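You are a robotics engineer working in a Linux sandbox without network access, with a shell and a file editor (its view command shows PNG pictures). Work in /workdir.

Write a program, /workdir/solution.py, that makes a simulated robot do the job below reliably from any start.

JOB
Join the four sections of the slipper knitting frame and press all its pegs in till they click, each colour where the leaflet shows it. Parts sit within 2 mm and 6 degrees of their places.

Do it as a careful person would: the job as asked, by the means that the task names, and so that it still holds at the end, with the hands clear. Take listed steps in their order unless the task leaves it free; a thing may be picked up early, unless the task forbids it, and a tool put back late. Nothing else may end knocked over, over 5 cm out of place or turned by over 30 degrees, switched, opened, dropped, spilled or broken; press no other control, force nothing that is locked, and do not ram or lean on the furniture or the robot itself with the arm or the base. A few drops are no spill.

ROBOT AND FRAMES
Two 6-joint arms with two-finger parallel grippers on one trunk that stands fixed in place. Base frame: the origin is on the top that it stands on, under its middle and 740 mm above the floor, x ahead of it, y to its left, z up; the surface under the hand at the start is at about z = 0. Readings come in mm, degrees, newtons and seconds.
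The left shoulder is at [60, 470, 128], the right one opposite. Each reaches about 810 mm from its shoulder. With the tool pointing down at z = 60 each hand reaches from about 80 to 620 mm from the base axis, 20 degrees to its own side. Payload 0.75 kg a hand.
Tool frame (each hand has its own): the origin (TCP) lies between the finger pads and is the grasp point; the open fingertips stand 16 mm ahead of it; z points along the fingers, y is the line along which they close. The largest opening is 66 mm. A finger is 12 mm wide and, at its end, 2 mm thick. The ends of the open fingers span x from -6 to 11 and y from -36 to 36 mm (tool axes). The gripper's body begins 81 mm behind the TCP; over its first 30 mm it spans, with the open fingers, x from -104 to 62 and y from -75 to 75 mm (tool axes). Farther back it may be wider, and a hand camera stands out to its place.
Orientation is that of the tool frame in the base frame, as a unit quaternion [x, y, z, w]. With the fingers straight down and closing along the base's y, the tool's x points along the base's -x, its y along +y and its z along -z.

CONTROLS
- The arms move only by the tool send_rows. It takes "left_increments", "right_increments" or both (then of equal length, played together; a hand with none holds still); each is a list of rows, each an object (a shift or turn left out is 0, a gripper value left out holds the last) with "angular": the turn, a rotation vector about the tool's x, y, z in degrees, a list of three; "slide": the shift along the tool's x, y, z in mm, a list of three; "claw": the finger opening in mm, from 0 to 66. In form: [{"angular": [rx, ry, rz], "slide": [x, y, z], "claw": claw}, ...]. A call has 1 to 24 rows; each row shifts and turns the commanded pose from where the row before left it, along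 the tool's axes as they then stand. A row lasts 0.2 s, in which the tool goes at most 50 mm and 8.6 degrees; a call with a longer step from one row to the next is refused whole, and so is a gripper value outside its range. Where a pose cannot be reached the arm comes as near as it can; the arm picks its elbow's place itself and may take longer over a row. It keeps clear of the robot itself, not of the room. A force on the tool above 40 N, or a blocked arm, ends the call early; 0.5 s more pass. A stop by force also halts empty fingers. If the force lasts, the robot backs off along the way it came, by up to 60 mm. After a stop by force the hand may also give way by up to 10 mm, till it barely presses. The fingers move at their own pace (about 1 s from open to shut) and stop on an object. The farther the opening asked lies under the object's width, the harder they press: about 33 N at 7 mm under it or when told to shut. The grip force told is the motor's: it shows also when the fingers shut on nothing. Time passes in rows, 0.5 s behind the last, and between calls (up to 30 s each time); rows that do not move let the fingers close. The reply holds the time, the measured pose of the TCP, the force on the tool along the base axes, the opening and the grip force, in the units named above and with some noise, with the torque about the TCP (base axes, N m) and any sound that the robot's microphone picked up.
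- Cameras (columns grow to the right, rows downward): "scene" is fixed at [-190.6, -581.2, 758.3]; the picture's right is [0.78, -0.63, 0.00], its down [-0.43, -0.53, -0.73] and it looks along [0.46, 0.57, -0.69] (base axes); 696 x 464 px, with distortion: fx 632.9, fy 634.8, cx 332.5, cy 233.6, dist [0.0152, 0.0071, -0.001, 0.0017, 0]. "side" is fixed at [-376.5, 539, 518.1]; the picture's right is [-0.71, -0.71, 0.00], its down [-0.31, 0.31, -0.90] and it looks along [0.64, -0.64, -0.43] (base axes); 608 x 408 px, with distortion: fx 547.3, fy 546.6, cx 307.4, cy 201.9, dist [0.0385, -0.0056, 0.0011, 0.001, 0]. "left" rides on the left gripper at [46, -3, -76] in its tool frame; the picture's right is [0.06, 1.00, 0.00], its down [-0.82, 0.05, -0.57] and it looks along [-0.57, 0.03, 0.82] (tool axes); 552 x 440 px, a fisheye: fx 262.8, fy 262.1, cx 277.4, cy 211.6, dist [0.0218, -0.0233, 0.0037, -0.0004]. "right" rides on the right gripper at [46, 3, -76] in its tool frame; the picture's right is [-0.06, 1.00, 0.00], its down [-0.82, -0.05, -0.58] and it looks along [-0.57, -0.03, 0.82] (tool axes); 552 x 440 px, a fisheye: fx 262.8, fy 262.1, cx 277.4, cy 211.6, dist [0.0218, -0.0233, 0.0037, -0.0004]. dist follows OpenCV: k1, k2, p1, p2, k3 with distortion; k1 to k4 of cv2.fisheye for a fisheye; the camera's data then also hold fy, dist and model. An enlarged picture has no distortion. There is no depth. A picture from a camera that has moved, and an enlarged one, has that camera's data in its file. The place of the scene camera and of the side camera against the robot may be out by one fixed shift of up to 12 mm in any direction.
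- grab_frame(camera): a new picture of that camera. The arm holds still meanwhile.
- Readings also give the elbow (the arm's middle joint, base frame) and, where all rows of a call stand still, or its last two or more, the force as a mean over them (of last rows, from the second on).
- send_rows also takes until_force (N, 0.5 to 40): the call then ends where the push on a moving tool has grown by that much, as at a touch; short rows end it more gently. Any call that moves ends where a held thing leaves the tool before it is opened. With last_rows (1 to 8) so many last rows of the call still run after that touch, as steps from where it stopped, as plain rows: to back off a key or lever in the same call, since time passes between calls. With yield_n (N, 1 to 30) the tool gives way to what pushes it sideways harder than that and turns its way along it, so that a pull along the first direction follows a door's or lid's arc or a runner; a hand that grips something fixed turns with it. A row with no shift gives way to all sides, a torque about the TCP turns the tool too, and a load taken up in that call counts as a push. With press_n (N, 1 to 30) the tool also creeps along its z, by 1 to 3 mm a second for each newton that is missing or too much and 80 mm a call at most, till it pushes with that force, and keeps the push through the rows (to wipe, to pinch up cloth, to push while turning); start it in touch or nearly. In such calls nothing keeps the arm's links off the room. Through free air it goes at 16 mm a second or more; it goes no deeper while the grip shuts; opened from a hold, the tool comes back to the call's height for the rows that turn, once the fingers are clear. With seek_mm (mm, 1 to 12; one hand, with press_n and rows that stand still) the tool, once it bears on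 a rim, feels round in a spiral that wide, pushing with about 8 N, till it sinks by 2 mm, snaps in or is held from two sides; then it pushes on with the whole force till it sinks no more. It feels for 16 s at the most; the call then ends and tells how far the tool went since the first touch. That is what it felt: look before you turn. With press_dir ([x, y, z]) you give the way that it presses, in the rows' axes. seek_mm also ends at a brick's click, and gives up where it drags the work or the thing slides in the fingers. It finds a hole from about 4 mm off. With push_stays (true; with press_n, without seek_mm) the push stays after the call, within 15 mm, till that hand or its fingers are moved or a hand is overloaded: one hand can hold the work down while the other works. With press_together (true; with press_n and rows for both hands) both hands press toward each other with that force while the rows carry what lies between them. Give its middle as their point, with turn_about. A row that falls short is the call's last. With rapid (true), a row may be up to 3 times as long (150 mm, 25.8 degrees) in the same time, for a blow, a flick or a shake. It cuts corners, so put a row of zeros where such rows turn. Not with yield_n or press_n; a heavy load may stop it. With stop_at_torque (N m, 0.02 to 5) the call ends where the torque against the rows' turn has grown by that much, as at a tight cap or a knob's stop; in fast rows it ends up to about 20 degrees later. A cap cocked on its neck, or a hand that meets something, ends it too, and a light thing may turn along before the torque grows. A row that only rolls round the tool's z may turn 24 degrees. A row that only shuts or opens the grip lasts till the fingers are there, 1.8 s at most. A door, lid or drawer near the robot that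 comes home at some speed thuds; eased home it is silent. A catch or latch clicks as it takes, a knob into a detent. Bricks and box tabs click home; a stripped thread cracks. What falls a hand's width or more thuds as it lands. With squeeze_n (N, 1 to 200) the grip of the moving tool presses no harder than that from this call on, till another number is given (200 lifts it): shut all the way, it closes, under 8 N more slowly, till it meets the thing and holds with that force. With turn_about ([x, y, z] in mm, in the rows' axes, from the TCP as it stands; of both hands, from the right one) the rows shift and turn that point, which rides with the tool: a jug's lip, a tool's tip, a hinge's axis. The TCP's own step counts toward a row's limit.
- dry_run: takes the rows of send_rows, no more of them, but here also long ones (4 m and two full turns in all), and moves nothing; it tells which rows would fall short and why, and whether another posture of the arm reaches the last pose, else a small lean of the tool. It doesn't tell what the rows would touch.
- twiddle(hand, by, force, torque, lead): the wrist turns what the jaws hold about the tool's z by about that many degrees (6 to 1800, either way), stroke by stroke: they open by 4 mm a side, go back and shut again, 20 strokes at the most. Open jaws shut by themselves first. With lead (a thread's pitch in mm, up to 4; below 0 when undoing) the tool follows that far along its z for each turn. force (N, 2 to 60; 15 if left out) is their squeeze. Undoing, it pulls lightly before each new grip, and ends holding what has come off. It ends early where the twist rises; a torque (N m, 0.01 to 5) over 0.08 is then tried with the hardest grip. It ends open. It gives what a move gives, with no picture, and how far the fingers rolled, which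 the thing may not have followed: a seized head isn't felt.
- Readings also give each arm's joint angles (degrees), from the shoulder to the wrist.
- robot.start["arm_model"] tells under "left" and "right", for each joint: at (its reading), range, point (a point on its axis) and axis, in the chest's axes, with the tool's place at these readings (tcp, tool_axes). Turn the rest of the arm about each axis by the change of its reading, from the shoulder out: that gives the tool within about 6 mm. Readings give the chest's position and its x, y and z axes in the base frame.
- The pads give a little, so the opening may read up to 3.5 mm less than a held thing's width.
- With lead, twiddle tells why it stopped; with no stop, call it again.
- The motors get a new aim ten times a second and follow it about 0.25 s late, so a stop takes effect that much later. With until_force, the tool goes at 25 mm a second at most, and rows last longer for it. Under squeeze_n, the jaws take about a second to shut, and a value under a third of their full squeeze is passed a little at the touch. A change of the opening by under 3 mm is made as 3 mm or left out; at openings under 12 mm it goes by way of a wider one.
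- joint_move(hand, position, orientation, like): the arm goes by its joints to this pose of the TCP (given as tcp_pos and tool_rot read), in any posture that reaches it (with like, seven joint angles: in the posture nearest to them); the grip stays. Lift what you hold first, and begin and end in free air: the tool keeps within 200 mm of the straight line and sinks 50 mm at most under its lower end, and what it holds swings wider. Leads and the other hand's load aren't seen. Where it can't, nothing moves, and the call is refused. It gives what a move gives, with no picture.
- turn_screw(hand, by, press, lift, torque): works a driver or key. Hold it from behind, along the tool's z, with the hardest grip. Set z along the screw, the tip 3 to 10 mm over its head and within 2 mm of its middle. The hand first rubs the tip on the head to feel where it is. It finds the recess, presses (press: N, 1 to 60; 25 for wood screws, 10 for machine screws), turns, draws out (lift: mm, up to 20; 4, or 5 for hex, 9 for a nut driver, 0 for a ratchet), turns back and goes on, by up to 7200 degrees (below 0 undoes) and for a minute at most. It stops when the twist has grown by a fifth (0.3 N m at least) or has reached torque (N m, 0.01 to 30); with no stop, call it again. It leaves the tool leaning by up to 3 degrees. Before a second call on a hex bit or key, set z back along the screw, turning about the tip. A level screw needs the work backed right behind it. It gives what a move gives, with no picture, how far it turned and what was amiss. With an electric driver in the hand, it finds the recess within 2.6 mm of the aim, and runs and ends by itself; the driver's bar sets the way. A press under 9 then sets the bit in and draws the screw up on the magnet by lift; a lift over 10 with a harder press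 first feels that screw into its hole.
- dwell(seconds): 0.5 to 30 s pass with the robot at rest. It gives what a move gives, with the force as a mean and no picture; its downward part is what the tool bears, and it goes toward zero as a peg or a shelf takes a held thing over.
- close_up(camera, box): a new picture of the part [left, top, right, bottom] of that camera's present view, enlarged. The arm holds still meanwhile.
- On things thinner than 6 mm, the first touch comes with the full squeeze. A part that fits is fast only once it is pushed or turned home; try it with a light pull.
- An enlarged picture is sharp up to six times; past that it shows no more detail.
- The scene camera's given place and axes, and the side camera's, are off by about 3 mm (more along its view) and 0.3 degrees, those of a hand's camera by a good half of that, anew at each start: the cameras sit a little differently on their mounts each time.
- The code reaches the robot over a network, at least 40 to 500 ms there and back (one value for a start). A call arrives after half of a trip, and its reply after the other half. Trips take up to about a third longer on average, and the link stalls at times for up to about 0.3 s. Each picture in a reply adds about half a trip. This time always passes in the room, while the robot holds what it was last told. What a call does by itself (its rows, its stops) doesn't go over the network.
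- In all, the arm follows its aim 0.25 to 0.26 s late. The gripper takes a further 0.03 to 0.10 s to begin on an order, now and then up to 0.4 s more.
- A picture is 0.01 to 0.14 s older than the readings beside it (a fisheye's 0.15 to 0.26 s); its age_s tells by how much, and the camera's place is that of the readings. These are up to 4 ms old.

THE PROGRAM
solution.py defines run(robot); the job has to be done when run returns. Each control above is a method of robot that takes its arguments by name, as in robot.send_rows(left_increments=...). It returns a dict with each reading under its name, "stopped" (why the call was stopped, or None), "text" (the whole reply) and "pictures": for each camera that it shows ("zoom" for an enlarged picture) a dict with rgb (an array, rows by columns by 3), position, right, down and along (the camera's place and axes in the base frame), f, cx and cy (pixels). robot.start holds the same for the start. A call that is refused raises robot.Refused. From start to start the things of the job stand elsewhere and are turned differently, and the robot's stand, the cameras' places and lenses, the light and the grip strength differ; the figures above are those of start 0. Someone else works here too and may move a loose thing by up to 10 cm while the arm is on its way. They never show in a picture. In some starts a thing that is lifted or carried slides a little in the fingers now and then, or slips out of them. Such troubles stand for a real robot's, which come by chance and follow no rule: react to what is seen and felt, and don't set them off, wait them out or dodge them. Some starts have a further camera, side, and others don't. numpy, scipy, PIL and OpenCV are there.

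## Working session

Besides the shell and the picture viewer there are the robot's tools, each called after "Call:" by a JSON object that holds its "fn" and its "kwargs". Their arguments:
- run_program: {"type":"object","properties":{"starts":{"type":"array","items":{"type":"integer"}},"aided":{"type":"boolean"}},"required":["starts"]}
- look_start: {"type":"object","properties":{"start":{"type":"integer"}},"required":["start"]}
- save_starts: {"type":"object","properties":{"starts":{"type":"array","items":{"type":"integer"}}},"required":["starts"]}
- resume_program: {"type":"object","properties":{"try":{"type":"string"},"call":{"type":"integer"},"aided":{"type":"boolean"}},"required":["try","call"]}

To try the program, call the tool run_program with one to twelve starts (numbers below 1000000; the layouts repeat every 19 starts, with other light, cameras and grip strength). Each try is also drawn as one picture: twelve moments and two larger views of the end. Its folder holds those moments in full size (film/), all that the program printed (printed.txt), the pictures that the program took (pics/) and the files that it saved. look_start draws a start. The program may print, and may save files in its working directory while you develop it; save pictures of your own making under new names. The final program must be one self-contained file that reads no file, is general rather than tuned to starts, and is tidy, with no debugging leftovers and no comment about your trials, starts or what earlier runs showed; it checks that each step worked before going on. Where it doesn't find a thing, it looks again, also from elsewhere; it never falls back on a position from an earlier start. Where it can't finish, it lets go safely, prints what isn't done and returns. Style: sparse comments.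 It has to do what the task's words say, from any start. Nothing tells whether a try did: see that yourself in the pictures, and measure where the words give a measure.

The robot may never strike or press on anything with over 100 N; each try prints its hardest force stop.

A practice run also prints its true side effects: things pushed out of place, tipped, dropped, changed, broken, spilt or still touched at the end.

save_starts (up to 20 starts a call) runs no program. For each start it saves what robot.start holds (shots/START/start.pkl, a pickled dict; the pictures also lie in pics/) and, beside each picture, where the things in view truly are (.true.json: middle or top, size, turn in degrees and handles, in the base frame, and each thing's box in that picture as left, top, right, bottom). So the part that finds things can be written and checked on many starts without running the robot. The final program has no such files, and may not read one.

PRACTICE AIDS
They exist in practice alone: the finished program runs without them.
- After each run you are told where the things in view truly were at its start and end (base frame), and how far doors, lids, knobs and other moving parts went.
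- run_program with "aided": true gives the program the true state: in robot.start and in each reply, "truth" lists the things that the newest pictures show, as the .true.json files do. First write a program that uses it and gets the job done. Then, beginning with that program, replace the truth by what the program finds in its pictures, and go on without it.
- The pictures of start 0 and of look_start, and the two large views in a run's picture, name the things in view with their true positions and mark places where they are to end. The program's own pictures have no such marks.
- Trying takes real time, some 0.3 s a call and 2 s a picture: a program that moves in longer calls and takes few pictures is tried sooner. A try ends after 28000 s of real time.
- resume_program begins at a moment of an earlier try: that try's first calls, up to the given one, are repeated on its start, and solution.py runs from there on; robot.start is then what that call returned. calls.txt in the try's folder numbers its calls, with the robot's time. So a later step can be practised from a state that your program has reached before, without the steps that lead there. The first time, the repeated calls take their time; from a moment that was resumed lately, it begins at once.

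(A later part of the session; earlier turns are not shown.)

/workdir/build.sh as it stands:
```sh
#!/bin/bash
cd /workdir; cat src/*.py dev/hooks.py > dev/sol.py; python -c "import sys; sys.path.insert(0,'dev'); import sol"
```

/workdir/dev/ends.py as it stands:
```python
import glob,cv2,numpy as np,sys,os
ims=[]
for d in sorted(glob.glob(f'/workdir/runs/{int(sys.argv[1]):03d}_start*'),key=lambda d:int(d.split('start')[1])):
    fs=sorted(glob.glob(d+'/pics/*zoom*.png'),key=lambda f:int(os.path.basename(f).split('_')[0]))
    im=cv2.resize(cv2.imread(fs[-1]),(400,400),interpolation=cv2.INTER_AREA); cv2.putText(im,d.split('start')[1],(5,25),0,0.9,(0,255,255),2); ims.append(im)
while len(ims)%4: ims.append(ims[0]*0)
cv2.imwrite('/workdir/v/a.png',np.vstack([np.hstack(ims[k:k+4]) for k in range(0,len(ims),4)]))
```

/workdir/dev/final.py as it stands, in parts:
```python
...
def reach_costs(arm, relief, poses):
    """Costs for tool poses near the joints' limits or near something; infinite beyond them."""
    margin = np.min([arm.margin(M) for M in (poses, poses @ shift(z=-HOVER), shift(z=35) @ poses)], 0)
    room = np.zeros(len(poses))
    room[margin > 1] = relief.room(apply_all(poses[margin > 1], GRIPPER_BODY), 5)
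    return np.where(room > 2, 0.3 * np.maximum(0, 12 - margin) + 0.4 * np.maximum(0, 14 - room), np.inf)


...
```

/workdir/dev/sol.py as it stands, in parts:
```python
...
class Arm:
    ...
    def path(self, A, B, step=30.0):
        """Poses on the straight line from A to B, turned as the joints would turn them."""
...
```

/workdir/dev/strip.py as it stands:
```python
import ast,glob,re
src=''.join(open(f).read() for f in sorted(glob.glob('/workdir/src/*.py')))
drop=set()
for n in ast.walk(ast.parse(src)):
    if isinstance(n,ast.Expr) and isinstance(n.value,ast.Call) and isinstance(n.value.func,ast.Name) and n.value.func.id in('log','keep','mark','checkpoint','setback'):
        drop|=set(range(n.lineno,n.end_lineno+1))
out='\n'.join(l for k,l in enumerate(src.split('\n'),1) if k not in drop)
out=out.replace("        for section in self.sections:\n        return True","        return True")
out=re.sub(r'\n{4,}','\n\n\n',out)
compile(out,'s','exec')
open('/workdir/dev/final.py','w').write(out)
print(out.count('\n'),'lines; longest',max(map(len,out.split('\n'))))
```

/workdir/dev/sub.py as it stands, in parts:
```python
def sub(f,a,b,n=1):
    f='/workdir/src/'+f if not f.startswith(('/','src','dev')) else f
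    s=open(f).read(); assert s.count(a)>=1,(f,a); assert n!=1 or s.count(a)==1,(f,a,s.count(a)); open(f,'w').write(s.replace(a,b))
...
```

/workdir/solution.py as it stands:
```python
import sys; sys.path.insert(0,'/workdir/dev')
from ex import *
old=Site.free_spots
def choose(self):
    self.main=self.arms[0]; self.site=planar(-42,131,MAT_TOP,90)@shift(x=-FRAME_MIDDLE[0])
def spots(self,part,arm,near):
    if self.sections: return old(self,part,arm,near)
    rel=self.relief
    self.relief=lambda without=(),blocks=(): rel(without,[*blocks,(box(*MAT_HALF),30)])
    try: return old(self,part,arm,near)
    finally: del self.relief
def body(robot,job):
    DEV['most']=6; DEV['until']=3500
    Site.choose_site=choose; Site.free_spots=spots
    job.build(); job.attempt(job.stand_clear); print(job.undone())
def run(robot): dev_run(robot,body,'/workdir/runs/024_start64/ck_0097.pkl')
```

View /workdir/runs/025_start64/film.png

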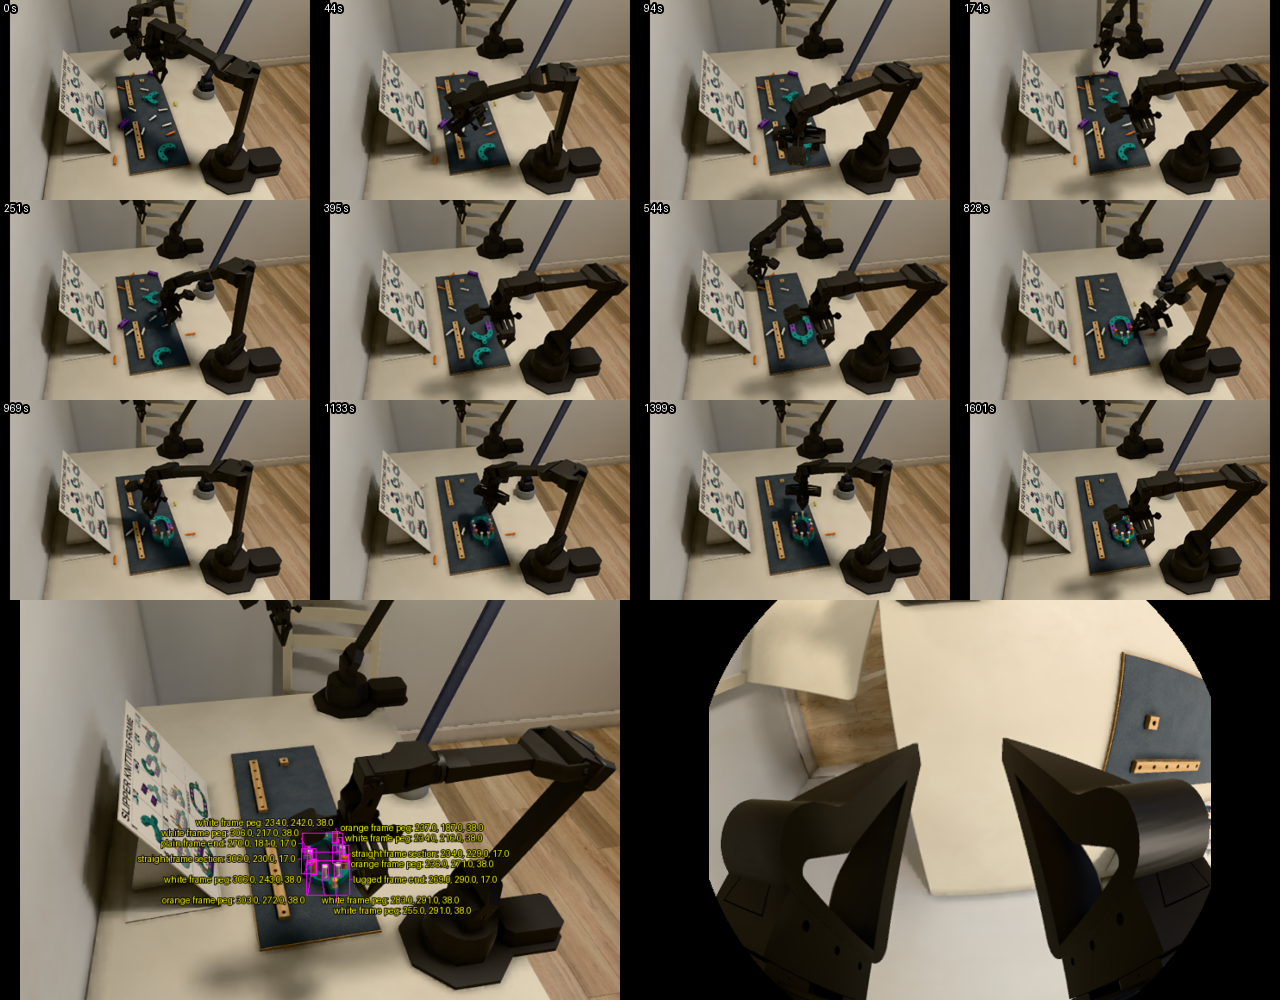

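```bash
cd /workdir && ./build.sh && python dev/strip.py && python dev/lint.py; cp dev/final.py solution.py; rm -rf ck/src_026; cp -r src ck/src_026; cp solution.py ck/solution_026.py; diff ck/solution_023.py solution.py; wc -l solution.py
```

```text
2167 lines; longest 113
undefined set()
long 2029 113
1582c1582
<         return shift(z=MAT_TOP - lowest) @ M
---
>         return shift(z=apply(goal, part.shape.solid)[:, 2].min() - lowest) @ M
1643c1643,1644
<         solids = [part.solid() for part in self.loose() if part.kind != 'lugged']
---
>         solids = [(part.solid(), (1 if part.is_peg else 2) + 2 * part.failures)
>                   for part in self.loose() if part.kind != 'lugged']
1650c1651
<                 cost = 6 * sum(in_footprint(site, solid, 18) for solid in solids)
---
>                 cost = 6 * sum(bother * in_footprint(site, solid, 20) for solid, bother in solids)
1652c1653
<                 cost += 0.15 * max(0, 200 - abs(y - centre_line)) + 0.1 * abs(x + 42)
---
>                 cost += 0.15 * max(0, 200 - abs(y - centre_line)) + 0.25 * abs(x + 42)
1657,1658c1658,1661
<         """Poses on the mat where an arm could lay the part for the main arm, and their costs."""
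<         x, y, yaw = grid(np.arange(-96, 97, 12), np.arange(-300, 301, 12), np.arange(0, 360, 30))
---
>         """Poses on the mat, or else beside it, where an arm could lay the part for the main arm."""
>         yaws = np.arange(0, 360, 30)
>         x, y, yaw, floor = np.hstack([grid(np.arange(-96, 97, 12), np.arange(-300, 301, 12), yaws, [MAT_TOP]),
>                                       grid(np.arange(-216, 97, 24), np.arange(-408, 409, 24), yaws, [0])])
1661,1662c1664
<         spots = pose(turn(2, yaw * DEG), np.c_[x, y, 0 * x + MAT_TOP]) @ level
<         spots = spots[np.hypot(x - arm.shoulder[0], y - arm.shoulder[1]) < 590]
---
>         spots = pose(turn(2, yaw * DEG), np.c_[x, y, floor]) @ level
1666,1669c1668,1672
<         on_mat = (np.abs(points[..., :2]) < MAT_HALF - 5).all(-1)
<         free = (on_mat & (relief.under(points, 10) <= MAT_TOP)).all(1)
<         spots, points = spots[free], points[free]
<         costs = 4 * (relief.under(points, 20) > MAT_TOP).any(1)
---
>         points[..., 2] = floor[:, None]
>         free = (BARE.under(points, -5) >= points[..., 2]).all(1) & (relief.room(points + 30 * UP, 10) > 29.9)
>         free &= np.hypot(x - arm.shoulder[0], y - arm.shoulder[1]) < 590
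>         spots, points, floor = spots[free], points[free], floor[free]
>         costs = 4 * (relief.under(points, 20) > points[..., 2]).any(1) + 8 * (floor < MAT_TOP)
1691c1694
<     def shift_one(self, grasp):
---
>     def shift_one(self, grasp, parts):
1693c1696,1699
<             raise Setback('there is no way to take the part')
---
>             for part in parts:
>                 part.failures += 1
>                 self.look(part.middle)
>             raise Setback(f'there is no way to take the {parts[0].kind} part')
1703c1709
<             self.shift_one(self.moving_grasp(parts))
---
>             self.shift_one(self.moving_grasp(parts), parts)
1719c1725
<             self.shift_one(moving)
---
>             self.shift_one(moving, parts)
2022c2028,2029
<         costs = reach_costs(arm, relief, poses) - 2.5 * unit(poses[:, :2, 2]) @ inward
---
>         facing = unit(poses[:, :2, 2]) @ inward
>         costs = reach_costs(arm, relief, poses) - 2.5 * facing + 6 * part.failures * np.maximum(0, -facing - 0.5)
2167 solution.py
```

```bash
cd /workdir && cat > /tmp/p.py <<'E'
from sub import *
sub('h_build.py',"""        costs = reach_costs(arm, relief, poses) - 2.5 * facing + 6 * part.failures * np.maximum(0, -facing - 0.5)
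""","""        costs = reach_costs(arm, relief, poses) - 2.5 * facing
        costs += 6 * part.failures * np.maximum(0, -facing - 0.5)
""")
E
PYTHONPATH=dev python /tmp/p.py; ./build.sh && python dev/strip.py && python dev/lint.py; cp dev/final.py solution.py; rm -rf ck/src_026; cp -r src ck/src_026; cp solution.py ck/solution_026.py
```

```text
2168 lines; longest 110
undefined set()
```

Call:
{"fn": "run_program", "kwargs": {"starts": [83,65,67,68,74,60]}}

```text
start 83: the program ran to its end; ended at 1611 s after 926 calls; force stops 0; side effects: none; picture: runs/026_start83/film.png
truly, at the start (base frame, mm): lugged frame end middle [287.0, 8.0, 17.0], turned -13.0 degrees; plain frame end middle [283.0, 356.0, 17.0], turned -37.0 degrees; straight frame section middle [237.0, -207.0, 17.0], turned 146.0 degrees; straight frame section middle [435.0, 166.0, 17.0], turned -133.0 degrees; orange frame peg middle [486.0, 353.0, 6.0], turned -5.0 degrees; white frame peg middle [299.0, 149.0, 14.0], turned 99.0 degrees; white frame peg middle [244.0, 203.0, 14.0], turned 46.0 degrees; orange frame peg middle [355.0, -220.0, 13.0], turned 151.0 degrees; white frame peg middle [386.0, 71.0, 14.0], turned -116.0 degrees; white frame peg middle [241.0, 101.0, 14.0], turned -178.0 degrees; orange frame peg middle [239.0, 257.0, 14.0], turned 57.0 degrees; white frame peg middle [356.0, 225.0, 14.0], turned 177.0 degrees; white frame peg middle [305.0, -73.0, 14.0], turned -95.0 degrees; orange frame peg middle [422.0, -106.0, 14.0], turned -143.0 degrees; white frame peg middle [414.0, 220.0, 14.0], turned 99.0 degrees; white frame peg middle [517.0, -152.0, 6.0], turned -121.0 degrees
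truly, at the end (base frame, mm): lugged frame end middle [252.0, 246.0, 17.0], turned 93.0 degrees; plain frame end middle [257.0, 138.0, 17.0], turned -88.0 degrees; straight frame section middle [291.0, 187.0, 17.0], turned 92.0 degrees; straight frame section middle [219.0, 184.0, 17.0], turned -88.0 degrees; orange frame peg middle [223.0, 143.0, 38.0], turned -62.0 degrees; white frame peg middle [238.0, 247.0, 38.0], turned -169.0 degrees; white frame peg middle [292.0, 174.0, 38.0], turned 8.0 degrees; orange frame peg middle [290.0, 145.0, 38.0], turned 71.0 degrees; white frame peg middle [219.0, 197.0, 38.0], turned 161.0 degrees; white frame peg middle [266.0, 248.0, 38.0], turned 89.0 degrees; orange frame peg middle [286.0, 230.0, 38.0], turned 46.0 degrees; white frame peg middle [244.0, 124.0, 38.0], turned -129.0 degrees; white frame peg middle [290.0, 200.0, 38.0], turned -3.0 degrees; orange frame peg middle [220.0, 227.0, 38.0], turned -168.0 degrees; white frame peg middle [219.0, 171.0, 38.0], turned -117.0 degrees; white frame peg middle [271.0, 125.0, 38.0], turned -134.0 degrees
Setback: the white part sits badly in the fingers
The frame is joined and all its pegs are home.

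start 65: the program ran to its end; ended at 1653 s after 893 calls; force stops 0; side effects: none; picture: runs/026_start65/film.png
truly, at the start (base frame, mm): lugged frame end middle [106.0, 229.0, 16.0], turned -95.0 degrees; plain frame end middle [215.0, 117.0, 17.0], turned -101.0 degrees; straight frame section middle [144.0, -75.0, 17.0], turned 146.0 degrees; straight frame section middle [153.0, 21.0, 17.0], turned 170.0 degrees; orange frame peg middle [306.0, 331.0, 14.0], turned 88.0 degrees; white frame peg middle [251.0, -98.0, 14.0], turned 96.0 degrees; white frame peg middle [334.0, 53.0, 14.0], turned -155.0 degrees; orange frame peg middle [237.0, -166.0, 14.0], turned 96.0 degrees; white frame peg middle [332.0, -19.0, 14.0], turned -171.0 degrees; white frame peg middle [354.0, 328.0, 11.0], turned -43.0 degrees; orange frame peg middle [170.0, -261.0, 14.0], turned 165.0 degrees; white frame peg middle [259.0, 371.0, 13.0], turned -14.0 degrees; white frame peg middle [319.0, 154.0, 14.0], turned -175.0 degrees; orange frame peg middle [260.0, -130.0, 14.0], turned -135.0 degrees; white frame peg middle [141.0, 71.0, 14.0], turned 124.0 degrees; white frame peg middle [285.0, -327.0, 6.0], turned -175.0 degrees
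truly, at the end (base frame, mm): lugged frame end middle [186.0, 249.0, 17.0], turned 92.0 degrees; plain frame end middle [189.0, 140.0, 17.0], turned -88.0 degrees; straight frame section middle [224.0, 190.0, 17.0], turned 92.0 degrees; straight frame section middle [152.0, 187.0, 17.0], turned 92.0 degrees; orange frame peg middle [156.0, 146.0, 38.0], turned -157.0 degrees; white frame peg middle [203.0, 127.0, 38.0], turned -94.0 degrees; white frame peg middle [152.0, 174.0, 38.0], turned -170.0 degrees; orange frame peg middle [220.0, 232.0, 38.0], turned 22.0 degrees; white frame peg middle [224.0, 177.0, 38.0], turned 23.0 degrees; white frame peg middle [151.0, 200.0, 38.0], turned 157.0 degrees; orange frame peg middle [153.0, 230.0, 38.0], turned 163.0 degrees; white frame peg middle [199.0, 251.0, 38.0], turned 57.0 degrees; white frame peg middle [176.0, 127.0, 38.0], turned 178.0 degrees; orange frame peg middle [222.0, 147.0, 38.0], turned -97.0 degrees; white frame peg middle [172.0, 250.0, 38.0], turned 158.0 degrees; white frame peg middle [223.0, 203.0, 38.0], turned 11.0 degrees
Setback: the plain part has shifted
Setback: the yellow part sits badly in the fingers
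The frame is joined and all its pegs are home.

start 67: the program ran to its end; ended at 1673 s after 909 calls; force stops 0; side effects: none; picture: runs/026_start67/film.png
truly, at the start (base frame, mm): lugged frame end middle [370.0, 48.0, 17.0], turned -98.0 degrees; plain frame end middle [302.0, 314.0, 17.0], turned 91.0 degrees; straight frame section middle [201.0, 83.0, 15.0], turned -47.0 degrees; straight frame section middle [232.0, -12.0, 17.0], turned 58.0 degrees; orange frame peg middle [419.0, 235.0, 14.0], turned -180.0 degrees; white frame peg middle [233.0, 132.0, 14.0], turned -149.0 degrees; white frame peg middle [286.0, 124.0, 14.0], turned 62.0 degrees; orange frame peg middle [377.0, -354.0, 6.0], turned -35.0 degrees; white frame peg middle [352.0, 217.0, 14.0], turned 4.0 degrees; white frame peg middle [309.0, 364.0, 14.0], turned 79.0 degrees; orange frame peg middle [307.0, 156.0, 14.0], turned 12.0 degrees; white frame peg middle [231.0, 297.0, 14.0], turned 145.0 degrees; white frame peg middle [246.0, -180.0, 14.0], turned 80.0 degrees; orange frame peg middle [348.0, -208.0, 14.0], turned 134.0 degrees; white frame peg middle [260.0, -232.0, 14.0], turned -177.0 degrees; white frame peg middle [458.0, -200.0, 6.0], turned -179.0 degrees
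truly, at the end (base frame, mm): lugged frame end middle [280.0, 291.0, 17.0], turned 91.0 degrees; plain frame end middle [282.0, 183.0, 17.0], turned -90.0 degrees; straight frame section middle [245.0, 231.0, 17.0], turned 91.0 degrees; straight frame section middle [317.0, 231.0, 17.0], turned -89.0 degrees; orange frame peg middle [248.0, 189.0, 38.0], turned -151.0 degrees; white frame peg middle [245.0, 218.0, 38.0], turned -154.0 degrees; white frame peg middle [317.0, 244.0, 38.0], turned 25.0 degrees; orange frame peg middle [315.0, 189.0, 38.0], turned -101.0 degrees; white frame peg middle [267.0, 292.0, 38.0], turned 116.0 degrees; white frame peg middle [294.0, 292.0, 38.0], turned 90.0 degrees; orange frame peg middle [314.0, 273.0, 38.0], turned 52.0 degrees; white frame peg middle [317.0, 218.0, 38.0], turned 12.0 degrees; white frame peg middle [295.0, 170.0, 38.0], turned -81.0 degrees; orange frame peg middle [247.0, 272.0, 38.0], turned 167.0 degrees; white frame peg middle [245.0, 244.0, 38.0], turned 156.0 degrees; white frame peg middle [268.0, 170.0, 38.0], turned -81.0 degrees
The frame is joined and all its pegs are home.

start 68: the program ran to its end; ended at 1667 s after 982 calls; force stops 0; side effects: none; picture: runs/026_start68/film.png
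truly, at the start (base frame, mm): lugged frame end middle [255.0, -77.0, 17.0], turned -171.0 degrees; plain frame end middle [168.0, 43.0, 17.0], turned 0.0 degrees; straight frame section middle [281.0, 89.0, 17.0], turned 28.0 degrees; straight frame section middle [211.0, -344.0, 15.0], turned 90.0 degrees; orange frame peg middle [296.0, 250.0, 14.0], turned -96.0 degrees; white frame peg middle [409.0, 26.0, 6.0], turned -8.0 degrees; white frame peg middle [250.0, 170.0, 14.0], turned -165.0 degrees; orange frame peg middle [411.0, -326.0, 9.0], turned 5.0 degrees; white frame peg middle [260.0, 21.0, 14.0], turned 153.0 degrees; white frame peg middle [324.0, 334.0, 6.0], turned 93.0 degrees; orange frame peg middle [141.0, -80.0, 6.0], turned 179.0 degrees; white frame peg middle [308.0, 45.0, 14.0], turned 128.0 degrees; white frame peg middle [215.0, -231.0, 14.0], turned 137.0 degrees; orange frame peg middle [345.0, -323.0, 14.0], turned 138.0 degrees; white frame peg middle [203.0, -277.0, 14.0], turned -81.0 degrees; white frame peg middle [286.0, -353.0, 6.0], turned -109.0 degrees
truly, at the end (base frame, mm): lugged frame end middle [208.0, 275.0, 17.0], turned 95.0 degrees; plain frame end middle [216.0, 167.0, 17.0], turned -86.0 degrees; straight frame section middle [177.0, 212.0, 17.0], turned -86.0 degrees; straight frame section middle [249.0, 218.0, 17.0], turned -86.0 degrees; orange frame peg middle [243.0, 260.0, 38.0], turned 32.0 degrees; white frame peg middle [203.0, 152.0, 38.0], turned -53.0 degrees; white frame peg middle [250.0, 205.0, 38.0], turned -17.0 degrees; orange frame peg middle [182.0, 170.0, 38.0], turned 130.0 degrees; white frame peg middle [195.0, 275.0, 38.0], turned 166.0 degrees; white frame peg middle [231.0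, 154.0, 38.0], turned -137.0 degrees; orange frame peg middle [249.0, 175.0, 38.0], turned 92.0 degrees; white frame peg middle [222.0, 277.0, 38.0], turned 60.0 degrees; white frame peg middle [248.0, 231.0, 38.0], turned 29.0 degrees; orange frame peg middle [177.0, 254.0, 38.0], turned 160.0 degrees; white frame peg middle [178.0, 199.0, 38.0], turned -171.0 degrees; white frame peg middle [176.0, 225.0, 38.0], turned -54.0 degrees
Setback: the white part is held too far askew
The frame is joined and all its pegs are home.

start 74: the program ran to its end; ended at 1819 s after 972 calls; force stops 0; side effects: none; picture: runs/026_start74/film.png
truly, at the start (base frame, mm): lugged frame end middle [151.0, -47.0, 16.0], turned 119.0 degrees; plain frame end middle [158.0, 209.0, 17.0], turned 147.0 degrees; straight frame section middle [279.0, -52.0, 17.0], turned -15.0 degrees; straight frame section middle [289.0, -109.0, 17.0], turned 177.0 degrees; orange frame peg middle [197.0, 99.0, 14.0], turned -93.0 degrees; white frame peg middle [365.0, 139.0, 14.0], turned 14.0 degrees; white frame peg middle [352.0, 32.0, 14.0], turned -89.0 degrees; orange frame peg middle [316.0, -262.0, 14.0], turned -150.0 degrees; white frame peg middle [260.0, 183.0, 14.0], turned -111.0 degrees; white frame peg middle [340.0, 328.0, 14.0], turned 177.0 degrees; orange frame peg middle [389.0, -44.0, 13.0], turned 116.0 degrees; white frame peg middle [236.0, 244.0, 14.0], turned 129.0 degrees; white frame peg middle [263.0, 85.0, 14.0], turned 108.0 degrees; orange frame peg middle [400.0, -321.0, 6.0], turned -49.0 degrees; white frame peg middle [406.0, 173.0, 11.0], turned -27.0 degrees; white frame peg middle [315.0, -320.0, 6.0], turned -94.0 degrees
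truly, at the end (base frame, mm): lugged frame end middle [236.0, 271.0, 17.0], turned 90.0 degrees; plain frame end middle [234.0, 163.0, 17.0], turned -90.0 degrees; straight frame section middle [199.0, 211.0, 17.0], turned 89.0 degrees; straight frame section middle [271.0, 210.0, 17.0], turned -91.0 degrees; orange frame peg middle [269.0, 253.0, 38.0], turned 37.0 degrees; white frame peg middle [221.0, 150.0, 38.0], turned -105.0 degrees; white frame peg middle [199.0, 198.0, 38.0], turned -99.0 degrees; orange frame peg middle [201.0, 169.0, 38.0], turned 176.0 degrees; white frame peg middle [222.0, 272.0, 38.0], turned -145.0 degrees; white frame peg middle [271.0, 223.0, 38.0], turned 20.0 degrees; orange frame peg middle [202.0, 253.0, 38.0], turned 157.0 degrees; white frame peg middle [249.0, 272.0, 38.0], turned 82.0 degrees; white frame peg middle [271.0, 197.0, 38.0], turned 19.0 degrees; orange frame peg middle [268.0, 169.0, 38.0], turned -77.0 degrees; white frame peg middle [199.0, 224.0, 38.0], turned -136.0 degrees; white frame peg middle [248.0, 149.0, 38.0], turned -55.0 degrees
Setback: the lugged part sits badly in the fingers
Setback: the white part has shifted
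Setback: the white part sits badly in the fingers
The frame is joined and all its pegs are home.

start 60: the program ran to its end; ended at 1659 s after 968 calls; force stops 0; side effects: none; picture: runs/026_start60/film.png
truly, at the start (base frame, mm): lugged frame end middle [204.0, 100.0, 16.0], turned -118.0 degrees; plain frame end middle [250.0, 257.0, 17.0], turned -1.0 degrees; straight frame section middle [238.0, -46.0, 17.0], turned -17.0 degrees; straight frame section middle [285.0, -181.0, 17.0], turned 90.0 degrees; orange frame peg middle [341.0, 97.0, 14.0], turned -106.0 degrees; white frame peg middle [195.0, -78.0, 6.0], turned -15.0 degrees; white frame peg middle [297.0, 290.0, 14.0], turned 109.0 degrees; orange frame peg middle [532.0, -173.0, 6.0], turned -71.0 degrees; white frame peg middle [435.0, 11.0, 14.0], turned 4.0 degrees; white frame peg middle [305.0, 65.0, 14.0], turned -121.0 degrees; orange frame peg middle [416.0, 57.0, 14.0], turned -102.0 degrees; white frame peg middle [410.0, 356.0, 14.0], turned 146.0 degrees; white frame peg middle [293.0, -257.0, 14.0], turned -102.0 degrees; orange frame peg middle [350.0, -158.0, 14.0], turned 90.0 degrees; white frame peg middle [461.0, 222.0, 9.0], turned -30.0 degrees; white frame peg middle [472.0, -259.0, 6.0], turned 103.0 degrees
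truly, at the end (base frame, mm): lugged frame end middle [285.0, 270.0, 17.0], turned 88.0 degrees; plain frame end middle [281.0, 162.0, 17.0], turned -93.0 degrees; straight frame section middle [247.0, 211.0, 17.0], turned 87.0 degrees; straight frame section middle [319.0, 209.0, 17.0], turned -92.0 degrees; orange frame peg middle [318.0, 251.0, 38.0], turned 15.0 degrees; white frame peg middle [294.0, 148.0, 38.0], turned 113.0 degrees; white frame peg middle [299.0, 271.0, 38.0], turned 80.0 degrees; orange frame peg middle [248.0, 170.0, 38.0], turned -157.0 degrees; white frame peg middle [246.0, 198.0, 38.0], turned 149.0 degrees; white frame peg middle [271.0, 272.0, 38.0], turned 84.0 degrees; orange frame peg middle [251.0, 253.0, 38.0], turned -174.0 degrees; white frame peg middle [319.0, 222.0, 38.0], turned 5.0 degrees; white frame peg middle [248.0, 224.0, 38.0], turned -159.0 degrees; orange frame peg middle [314.0, 166.0, 38.0], turned -99.0 degrees; white frame peg middle [318.0, 196.0, 38.0], turned -139.0 degrees; white frame peg middle [266.0, 149.0, 38.0], turned -136.0 degrees
Setback: the lugged part sits badly in the fingers
The frame is joined and all its pegs are home.
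```

```bash
cd /workdir && python dev/ends.py 26
```

```text
(no output)
```

View /workdir/v/a.png

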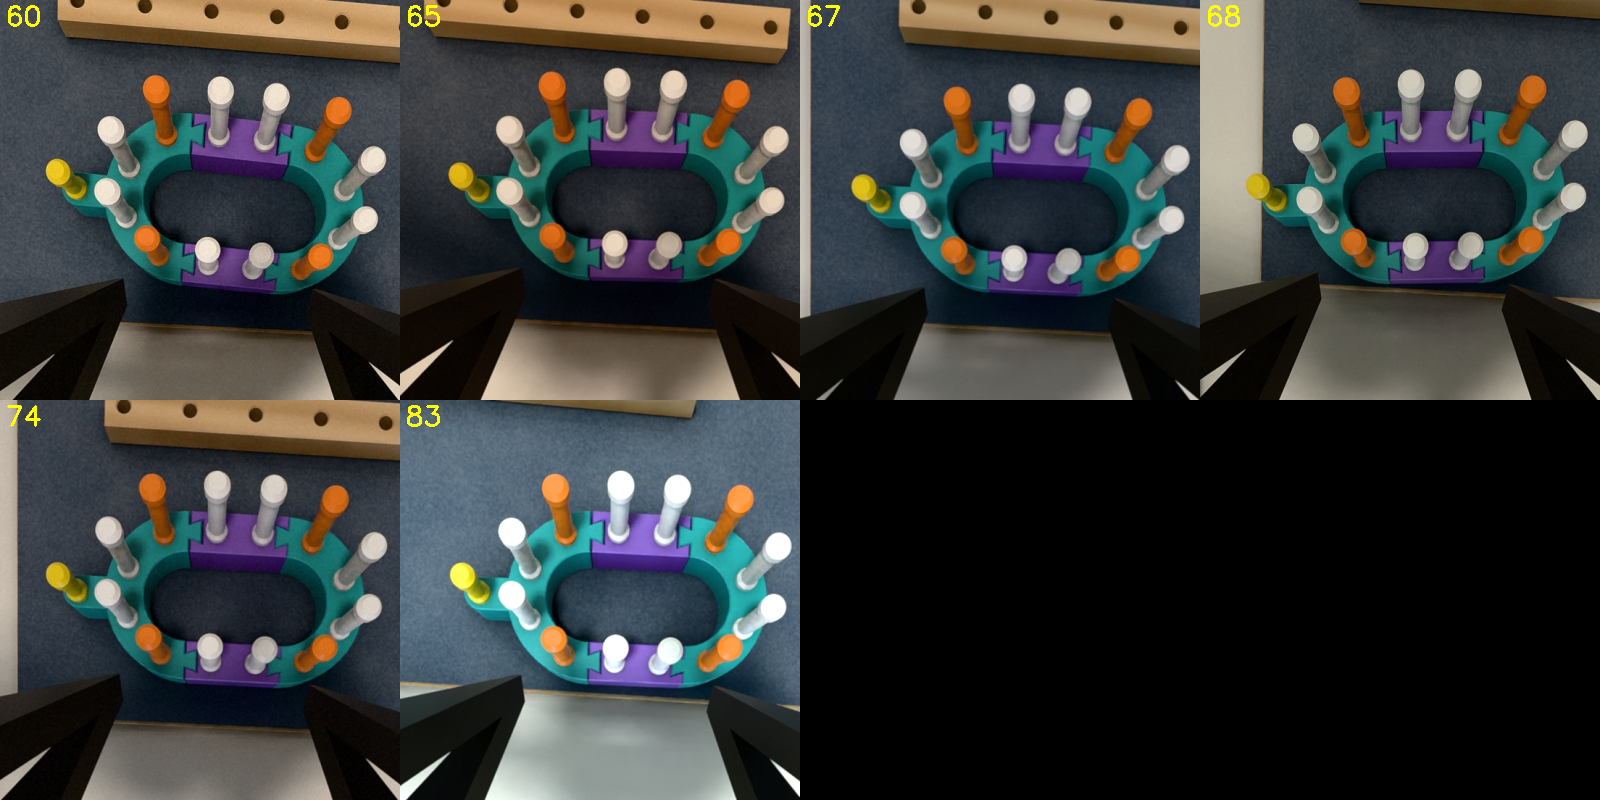

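Call:
{"fn": "run_program", "kwargs": {"starts": [69,70,73,71,72,75]}}

```text
start 69: the program ran to its end; ended at 2088 s after 977 calls; force stops 0; side effects: none; picture: runs/027_start69/film.png
truly, at the start (base frame, mm): lugged frame end middle [159.0, 208.0, 17.0], turned -30.0 degrees; plain frame end middle [388.0, 246.0, 17.0], turned -172.0 degrees; straight frame section middle [156.0, -138.0, 16.0], turned -116.0 degrees; straight frame section middle [293.0, -160.0, 17.0], turned -108.0 degrees; orange frame peg middle [385.0, 51.0, 14.0], turned 74.0 degrees; white frame peg middle [376.0, -95.0, 14.0], turned 102.0 degrees; white frame peg middle [225.0, -129.0, 14.0], turned 97.0 degrees; orange frame peg middle [402.0, -348.0, 6.0], turned 137.0 degrees; white frame peg middle [404.0, -98.0, 11.0], turned 42.0 degrees; white frame peg middle [410.0, 97.0, 9.0], turned 33.0 degrees; orange frame peg middle [212.0, -180.0, 14.0], turned -166.0 degrees; white frame peg middle [148.0, 68.0, 6.0], turned -164.0 degrees; white frame peg middle [423.0, 173.0, 6.0], turned -15.0 degrees; orange frame peg middle [445.0, -241.0, 6.0], turned -97.0 degrees; white frame peg middle [253.0, -211.0, 14.0], turned 117.0 degrees; white frame peg middle [446.0, -190.0, 6.0], turned 171.0 degrees
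truly, at the end (base frame, mm): lugged frame end middle [227.0, 266.0, 17.0], turned 95.0 degrees; plain frame end middle [237.0, 157.0, 17.0], turned -85.0 degrees; straight frame section middle [197.0, 202.0, 17.0], turned 95.0 degrees; straight frame section middle [268.0, 209.0, 17.0], turned 95.0 degrees; orange frame peg middle [262.0, 251.0, 38.0], turned 63.0 degrees; white frame peg middle [198.0, 189.0, 38.0], turned -100.0 degrees; white frame peg middle [213.0, 266.0, 38.0], turned -171.0 degrees; orange frame peg middle [269.0, 167.0, 38.0], turned -1.0 degrees; white frame peg middle [252.0, 145.0, 38.0], turned -105.0 degrees; white frame peg middle [241.0, 268.0, 38.0], turned 167.0 degrees; orange frame peg middle [196.0, 244.0, 38.0], turned -178.0 degrees; white frame peg middle [224.0, 143.0, 38.0], turned 110.0 degrees; white frame peg middle [196.0, 215.0, 38.0], turned -6.0 degrees; orange frame peg middle [203.0, 161.0, 37.0], turned 179.0 degrees; white frame peg middle [269.0, 196.0, 38.0], turned 10.0 degrees; white frame peg middle [267.0, 222.0, 38.0], turned 57.0 degrees
Setback: the orange part was not where it had been
The frame is joined and all its pegs are home.

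start 70: the program ran to its end; ended at 2046 s after 1220 calls; force stops 0; side effects: none; picture: runs/027_start70/film.png
truly, at the start (base frame, mm): lugged frame end middle [199.0, 268.0, 17.0], turned -25.0 degrees; plain frame end middle [252.0, 97.0, 17.0], turned 145.0 degrees; straight frame section middle [201.0, -34.0, 17.0], turned -73.0 degrees; straight frame section middle [269.0, -96.0, 17.0], turned 170.0 degrees; orange frame peg middle [294.0, 346.0, 6.0], turned 89.0 degrees; white frame peg middle [354.0, 8.0, 14.0], turned -177.0 degrees; white frame peg middle [281.0, 289.0, 14.0], turned -141.0 degrees; orange frame peg middle [291.0, -193.0, 14.0], turned 131.0 degrees; white frame peg middle [384.0, -16.0, 14.0], turned -158.0 degrees; white frame peg middle [421.0, 50.0, 6.0], turned -18.0 degrees; orange frame peg middle [170.0, 107.0, 14.0], turned 174.0 degrees; white frame peg middle [405.0, 108.0, 11.0], turned -73.0 degrees; white frame peg middle [329.0, -29.0, 14.0], turned -122.0 degrees; orange frame peg middle [408.0, -279.0, 12.0], turned -21.0 degrees; white frame peg middle [150.0, -175.0, 9.0], turned 46.0 degrees; white frame peg middle [363.0, -225.0, 14.0], turned -180.0 degrees
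truly, at the end (base frame, mm): lugged frame end middle [251.0, 266.0, 17.0], turned 95.0 degrees; plain frame end middle [260.0, 157.0, 17.0], turned -85.0 degrees; straight frame section middle [220.0, 202.0, 17.0], turned -85.0 degrees; straight frame section middle [292.0, 209.0, 17.0], turned 95.0 degrees; orange frame peg middle [226.0, 160.0, 37.0], turned 64.0 degrees; white frame peg middle [221.0, 190.0, 38.0], turned -117.0 degrees; white frame peg middle [264.0, 269.0, 38.0], turned 93.0 degrees; orange frame peg middle [219.0, 245.0, 38.0], turned -169.0 degrees; white frame peg middle [291.0, 222.0, 38.0], turned 2.0 degrees; white frame peg middle [247.0, 143.0, 38.0], turned 149.0 degrees; orange frame peg middle [285.0, 251.0, 38.0], turned 30.0 degrees; white frame peg middle [219.0, 215.0, 38.0], turned -8.0 degrees; white frame peg middle [237.0, 266.0, 38.0], turned 169.0 degrees; orange frame peg middle [292.0, 166.0, 38.0], turned -118.0 degrees; white frame peg middle [293.0, 196.0, 38.0], turned 126.0 degrees; white frame peg middle [275.0, 145.0, 38.0], turned -89.0 degrees
Setback: the white part would not go in
Setback: the straight section is not in its seat
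Setback: the orange part would not go in
The frame is joined and all its pegs are home.

start 73: the program ran to its end; ended at 1811 s after 984 calls; force stops 0; side effects: none; picture: runs/027_start73/film.png
truly, at the start (base frame, mm): lugged frame end middle [148.0, -267.0, 15.0], turned 138.0 degrees; plain frame end middle [184.0, 221.0, 17.0], turned -125.0 degrees; straight frame section middle [186.0, 55.0, 17.0], turned 18.0 degrees; straight frame section middle [258.0, -318.0, 17.0], turned 93.0 degrees; orange frame peg middle [295.0, 233.0, 14.0], turned -164.0 degrees; white frame peg middle [390.0, -33.0, 14.0], turned 111.0 degrees; white frame peg middle [380.0, -123.0, 14.0], turned 95.0 degrees; orange frame peg middle [293.0, -173.0, 14.0], turned 109.0 degrees; white frame peg middle [344.0, 343.0, 6.0], turned -71.0 degrees; white frame peg middle [335.0, -31.0, 14.0], turned 149.0 degrees; orange frame peg middle [389.0, 110.0, 14.0], turned -99.0 degrees; white frame peg middle [167.0, 115.0, 13.0], turned 79.0 degrees; white frame peg middle [302.0, 158.0, 14.0], turned -130.0 degrees; orange frame peg middle [391.0, -397.0, 6.0], turned 174.0 degrees; white frame peg middle [243.0, -233.0, 14.0], turned 164.0 degrees; white frame peg middle [435.0, -193.0, 6.0], turned -66.0 degrees
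truly, at the end (base frame, mm): lugged frame end middle [232.0, -185.0, 17.0], turned -89.0 degrees; plain frame end middle [229.0, -77.0, 17.0], turned 92.0 degrees; straight frame section middle [194.0, -126.0, 17.0], turned 92.0 degrees; straight frame section middle [267.0, -124.0, 17.0], turned 92.0 degrees; orange frame peg middle [262.0, -82.0, 38.0], turned 118.0 degrees; white frame peg middle [218.0, -187.0, 38.0], turned -64.0 degrees; white frame peg middle [267.0, -137.0, 38.0], turned 17.0 degrees; orange frame peg middle [265.0, -166.0, 38.0], turned -3.0 degrees; white frame peg middle [242.0, -63.0, 38.0], turned -26.0 degrees; white frame peg middle [195.0, -139.0, 38.0], turned -172.0 degrees; orange frame peg middle [196.0, -84.0, 38.0], turned 169.0 degrees; white frame peg middle [194.0, -113.0, 38.0], turned -75.0 degrees; white frame peg middle [266.0, -111.0, 38.0], turned 142.0 degrees; orange frame peg middle [198.0, -168.0, 38.0], turned -149.0 degrees; white frame peg middle [246.0, -186.0, 38.0], turned -91.0 degrees; white frame peg middle [215.0, -64.0, 38.0], turned -152.0 degrees
Setback: the white part was not where it had been
The frame is joined and all its pegs are home.

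start 71: the program ran to its end; ended at 3960 s after 2023 calls; force stops 0; side effects: none; picture: runs/027_start71/film.png
truly, at the start (base frame, mm): lugged frame end middle [232.0, -52.0, 17.0], turned 88.0 degrees; plain frame end middle [186.0, 239.0, 17.0], turned 87.0 degrees; straight frame section middle [188.0, -274.0, 17.0], turned 145.0 degrees; straight frame section middle [422.0, -48.0, 13.0], turned -42.0 degrees; orange frame peg middle [142.0, 82.0, 6.0], turned 163.0 degrees; white frame peg middle [313.0, -160.0, 14.0], turned 166.0 degrees; white frame peg middle [312.0, 69.0, 14.0], turned 158.0 degrees; orange frame peg middle [353.0, -309.0, 14.0], turned -171.0 degrees; white frame peg middle [304.0, 215.0, 14.0], turned 92.0 degrees; white frame peg middle [341.0, 332.0, 6.0], turned -86.0 degrees; orange frame peg middle [211.0, 105.0, 14.0], turned 165.0 degrees; white frame peg middle [371.0, 195.0, 14.0], turned 151.0 degrees; white frame peg middle [381.0, -130.0, 14.0], turned -155.0 degrees; orange frame peg middle [434.0, -175.0, 6.0], turned -73.0 degrees; white frame peg middle [318.0, -70.0, 14.0], turned -173.0 degrees; white frame peg middle [400.0, -215.0, 13.0], turned 17.0 degrees
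truly, at the end (base frame, mm): lugged frame end middle [215.0, -174.0, 17.0], turned -94.0 degrees; plain frame end middle [223.0, -65.0, 17.0], turned 86.0 degrees; straight frame section middle [183.0, -111.0, 17.0], turned 86.0 degrees; straight frame section middle [255.0, -116.0, 17.0], turned -94.0 degrees; orange frame peg middle [255.0, -73.0, 38.0], turned -1.0 degrees; white frame peg middle [254.0, -129.0, 38.0], turned -5.0 degrees; white frame peg middle [256.0, -103.0, 38.0], turned 11.0 degrees; orange frame peg middle [249.0, -158.0, 38.0], turned -60.0 degrees; white frame peg middle [201.0, -174.0, 38.0], turned -159.0 degrees; white frame peg middle [210.0, -51.0, 38.0], turned 118.0 degrees; orange frame peg middle [183.0, -153.0, 38.0], turned -141.0 degrees; white frame peg middle [184.0, -98.0, 38.0], turned -132.0 degrees; white frame peg middle [228.0, -176.0, 38.0], turned -77.0 degrees; orange frame peg middle [378.0, -302.0, 14.0], turned -30.0 degrees; white frame peg middle [237.0, -53.0, 38.0], turned 152.0 degrees; white frame peg middle [182.0, -124.0, 38.0], turned -15.0 degrees
Setback: the lugged part has shifted
Setback: the plain section has stuck in its joint
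Setback: the plain part would not go in
Setback: the straight section is not in its seat
Setback: the straight part has shifted
Setback: the straight section is not in its seat
Setback: the plain part would not go in
Setback: the straight section is not in its seat
Setback: the white part has shifted
Setback: the white part sits badly in the fingers
Setback: the frame is not where it had been
Setback: the frame is not where it had been
Setback: the frame is not where it had been
Setback: the frame is not where it had been
Setback: the orange part is held too far askew
Setback: the orange part is held too far askew
Setback: the frame is not where it had been
Setback: the frame is not where it had been
Setback: the frame is not where it had been
Setback: the frame is not where it had been
Setback: the frame is not where it had been
Setback: the orange part is held too far askew
Setback: the orange part is held too far askew
Setback: the frame is not where it had been
Setback: the frame is not where it had been
Setback: the frame is not where it had been
Setback: the frame is not where it had been
Setback: the frame is not where it had been
Setback: the orange part is held too far askew
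Setback: the frame is not where it had been
Not done: the orange peg is not home in hole 4 of the plain end.

start 72: the program ran to its end; ended at 1361 s after 818 calls; force stops 1, the hardest at 40 N; side effects: none; picture: runs/027_start72/film.png
truly, at the start (base frame, mm): lugged frame end middle [287.0, 109.0, 17.0], turned -13.0 degrees; plain frame end middle [306.0, -44.0, 17.0], turned -173.0 degrees; straight frame section middle [245.0, -2.0, 17.0], turned -81.0 degrees; straight frame section middle [309.0, -177.0, 17.0], turned -168.0 degrees; orange frame peg middle [428.0, 385.0, 11.0], turned 70.0 degrees; white frame peg middle [328.0, 331.0, 14.0], turned -94.0 degrees; white frame peg middle [412.0, 60.0, 14.0], turned 100.0 degrees; orange frame peg middle [449.0, -209.0, 14.0], turned -172.0 degrees; white frame peg middle [211.0, 139.0, 13.0], turned 92.0 degrees; white frame peg middle [254.0, 210.0, 14.0], turned 104.0 degrees; orange frame peg middle [357.0, 59.0, 14.0], turned 143.0 degrees; white frame peg middle [342.0, 249.0, 14.0], turned 134.0 degrees; white frame peg middle [458.0, 262.0, 9.0], turned -149.0 degrees; orange frame peg middle [467.0, -169.0, 9.0], turned -24.0 degrees; white frame peg middle [275.0, -217.0, 14.0], turned -152.0 degrees; white frame peg middle [415.0, -258.0, 14.0], turned -164.0 degrees
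truly, at the end (base frame, mm): lugged frame end middle [295.0, 255.0, 17.0], turned 92.0 degrees; plain frame end middle [297.0, 147.0, 17.0], turned -89.0 degrees; straight frame section middle [260.0, 194.0, 17.0], turned -89.0 degrees; straight frame section middle [332.0, 196.0, 17.0], turned -88.0 degrees; orange frame peg middle [330.0, 154.0, 38.0], turned -94.0 degrees; white frame peg middle [260.0, 207.0, 38.0], turned 179.0 degrees; white frame peg middle [281.0, 256.0, 38.0], turned 106.0 degrees; orange frame peg middle [262.0, 236.0, 38.0], turned 148.0 degrees; white frame peg middle [333.0, 183.0, 38.0], turned -123.0 degrees; white frame peg middle [332.0, 209.0, 38.0], turned 27.0 degrees; orange frame peg middle [328.0, 238.0, 38.0], turned 26.0 degrees; white frame peg middle [308.0, 257.0, 38.0], turned 89.0 degrees; white frame peg middle [260.0, 181.0, 38.0], turned 45.0 degrees; orange frame peg middle [264.0, 153.0, 38.0], turned 175.0 degrees; white frame peg middle [311.0, 134.0, 38.0], turned -107.0 degrees; white frame peg middle [283.0, 134.0, 38.0], turned -79.0 degrees
The frame is joined and all its pegs are home.

start 75: the program ran to its end; ended at 1742 s after 1018 calls; force stops 0; side effects: none; picture: runs/027_start75/film.png
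truly, at the start (base frame, mm): lugged frame end middle [162.0, 76.0, 17.0], turned -109.0 degrees; plain frame end middle [206.0, -83.0, 17.0], turned -32.0 degrees; straight frame section middle [316.0, 71.0, 17.0], turned -165.0 degrees; straight frame section middle [403.0, -38.0, 16.0], turned -149.0 degrees; orange frame peg middle [388.0, 57.0, 14.0], turned 157.0 degrees; white frame peg middle [283.0, 321.0, 14.0], turned 123.0 degrees; white frame peg middle [200.0, 306.0, 14.0], turned 148.0 degrees; orange frame peg middle [408.0, -118.0, 9.0], turned -5.0 degrees; white frame peg middle [380.0, 379.0, 13.0], turned 130.0 degrees; white frame peg middle [269.0, 164.0, 14.0], turned 148.0 degrees; orange frame peg middle [308.0, -91.0, 14.0], turned 145.0 degrees; white frame peg middle [132.0, 321.0, 6.0], turned 163.0 degrees; white frame peg middle [374.0, 12.0, 14.0], turned -120.0 degrees; orange frame peg middle [365.0, -122.0, 14.0], turned 168.0 degrees; white frame peg middle [231.0, -174.0, 14.0], turned 149.0 degrees; white frame peg middle [467.0, -215.0, 6.0], turned 64.0 degrees
truly, at the end (base frame, mm): lugged frame end middle [231.0, 251.0, 17.0], turned 89.0 degrees; plain frame end middle [230.0, 142.0, 17.0], turned -91.0 degrees; straight frame section middle [194.0, 191.0, 17.0], turned 89.0 degrees; straight frame section middle [266.0, 190.0, 17.0], turned 89.0 degrees; orange frame peg middle [264.0, 233.0, 38.0], turned 29.0 degrees; white frame peg middle [194.0, 178.0, 38.0], turned -26.0 degrees; white frame peg middle [245.0, 252.0, 38.0], turned 112.0 degrees; orange frame peg middle [196.0, 149.0, 38.0], turned 174.0 degrees; white frame peg middle [243.0, 128.0, 38.0], turned -134.0 degrees; white frame peg middle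 [217.0, 253.0, 38.0], turned 97.0 degrees; orange frame peg middle [198.0, 233.0, 38.0], turned 177.0 degrees; white frame peg middle [267.0, 203.0, 38.0], turned 22.0 degrees; white frame peg middle [195.0, 204.0, 38.0], turned -170.0 degrees; orange frame peg middle [263.0, 148.0, 38.0], turned -122.0 degrees; white frame peg middle [266.0, 177.0, 38.0], turned -14.0 degrees; white frame peg middle [216.0, 129.0, 38.0], turned -102.0 degrees
Setback: the peg does not stand in its hole
The frame is joined and all its pegs are home.
```

```bash
cd /workdir && cat > dev/sheet.py <<'E'
import glob,cv2,os,numpy as np,sys
run,st,lo,hi=map(int,sys.argv[1:5]); s=int(sys.argv[5]) if len(sys.argv)>5 else 110; cols=1760//s
num=lambda f:int(os.path.basename(f).split('_')[0])
fs=[f for f in sorted(glob.glob(f'/workdir/runs/{run:03d}_start{st}/pics/*zoom*.png'),key=num) if lo<=num(f)<=hi]
ims=[]
for f in fs:
    im=cv2.resize(cv2.imread(f),(s,s),interpolation=cv2.INTER_AREA); cv2.putText(im,str(num(f)),(2,12),0,0.4,(0,255,255),1); ims.append(im)
print(len(ims))
while len(ims)%cols: ims.append(ims[0]*0)
cv2.imwrite('/workdir/v/a.png',np.vstack([np.hstack(ims[k:k+cols]) for k in range(0,len(ims),cols)]))
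E
python dev/sheet.py 27 71 1050 2200
```

```text
212
```

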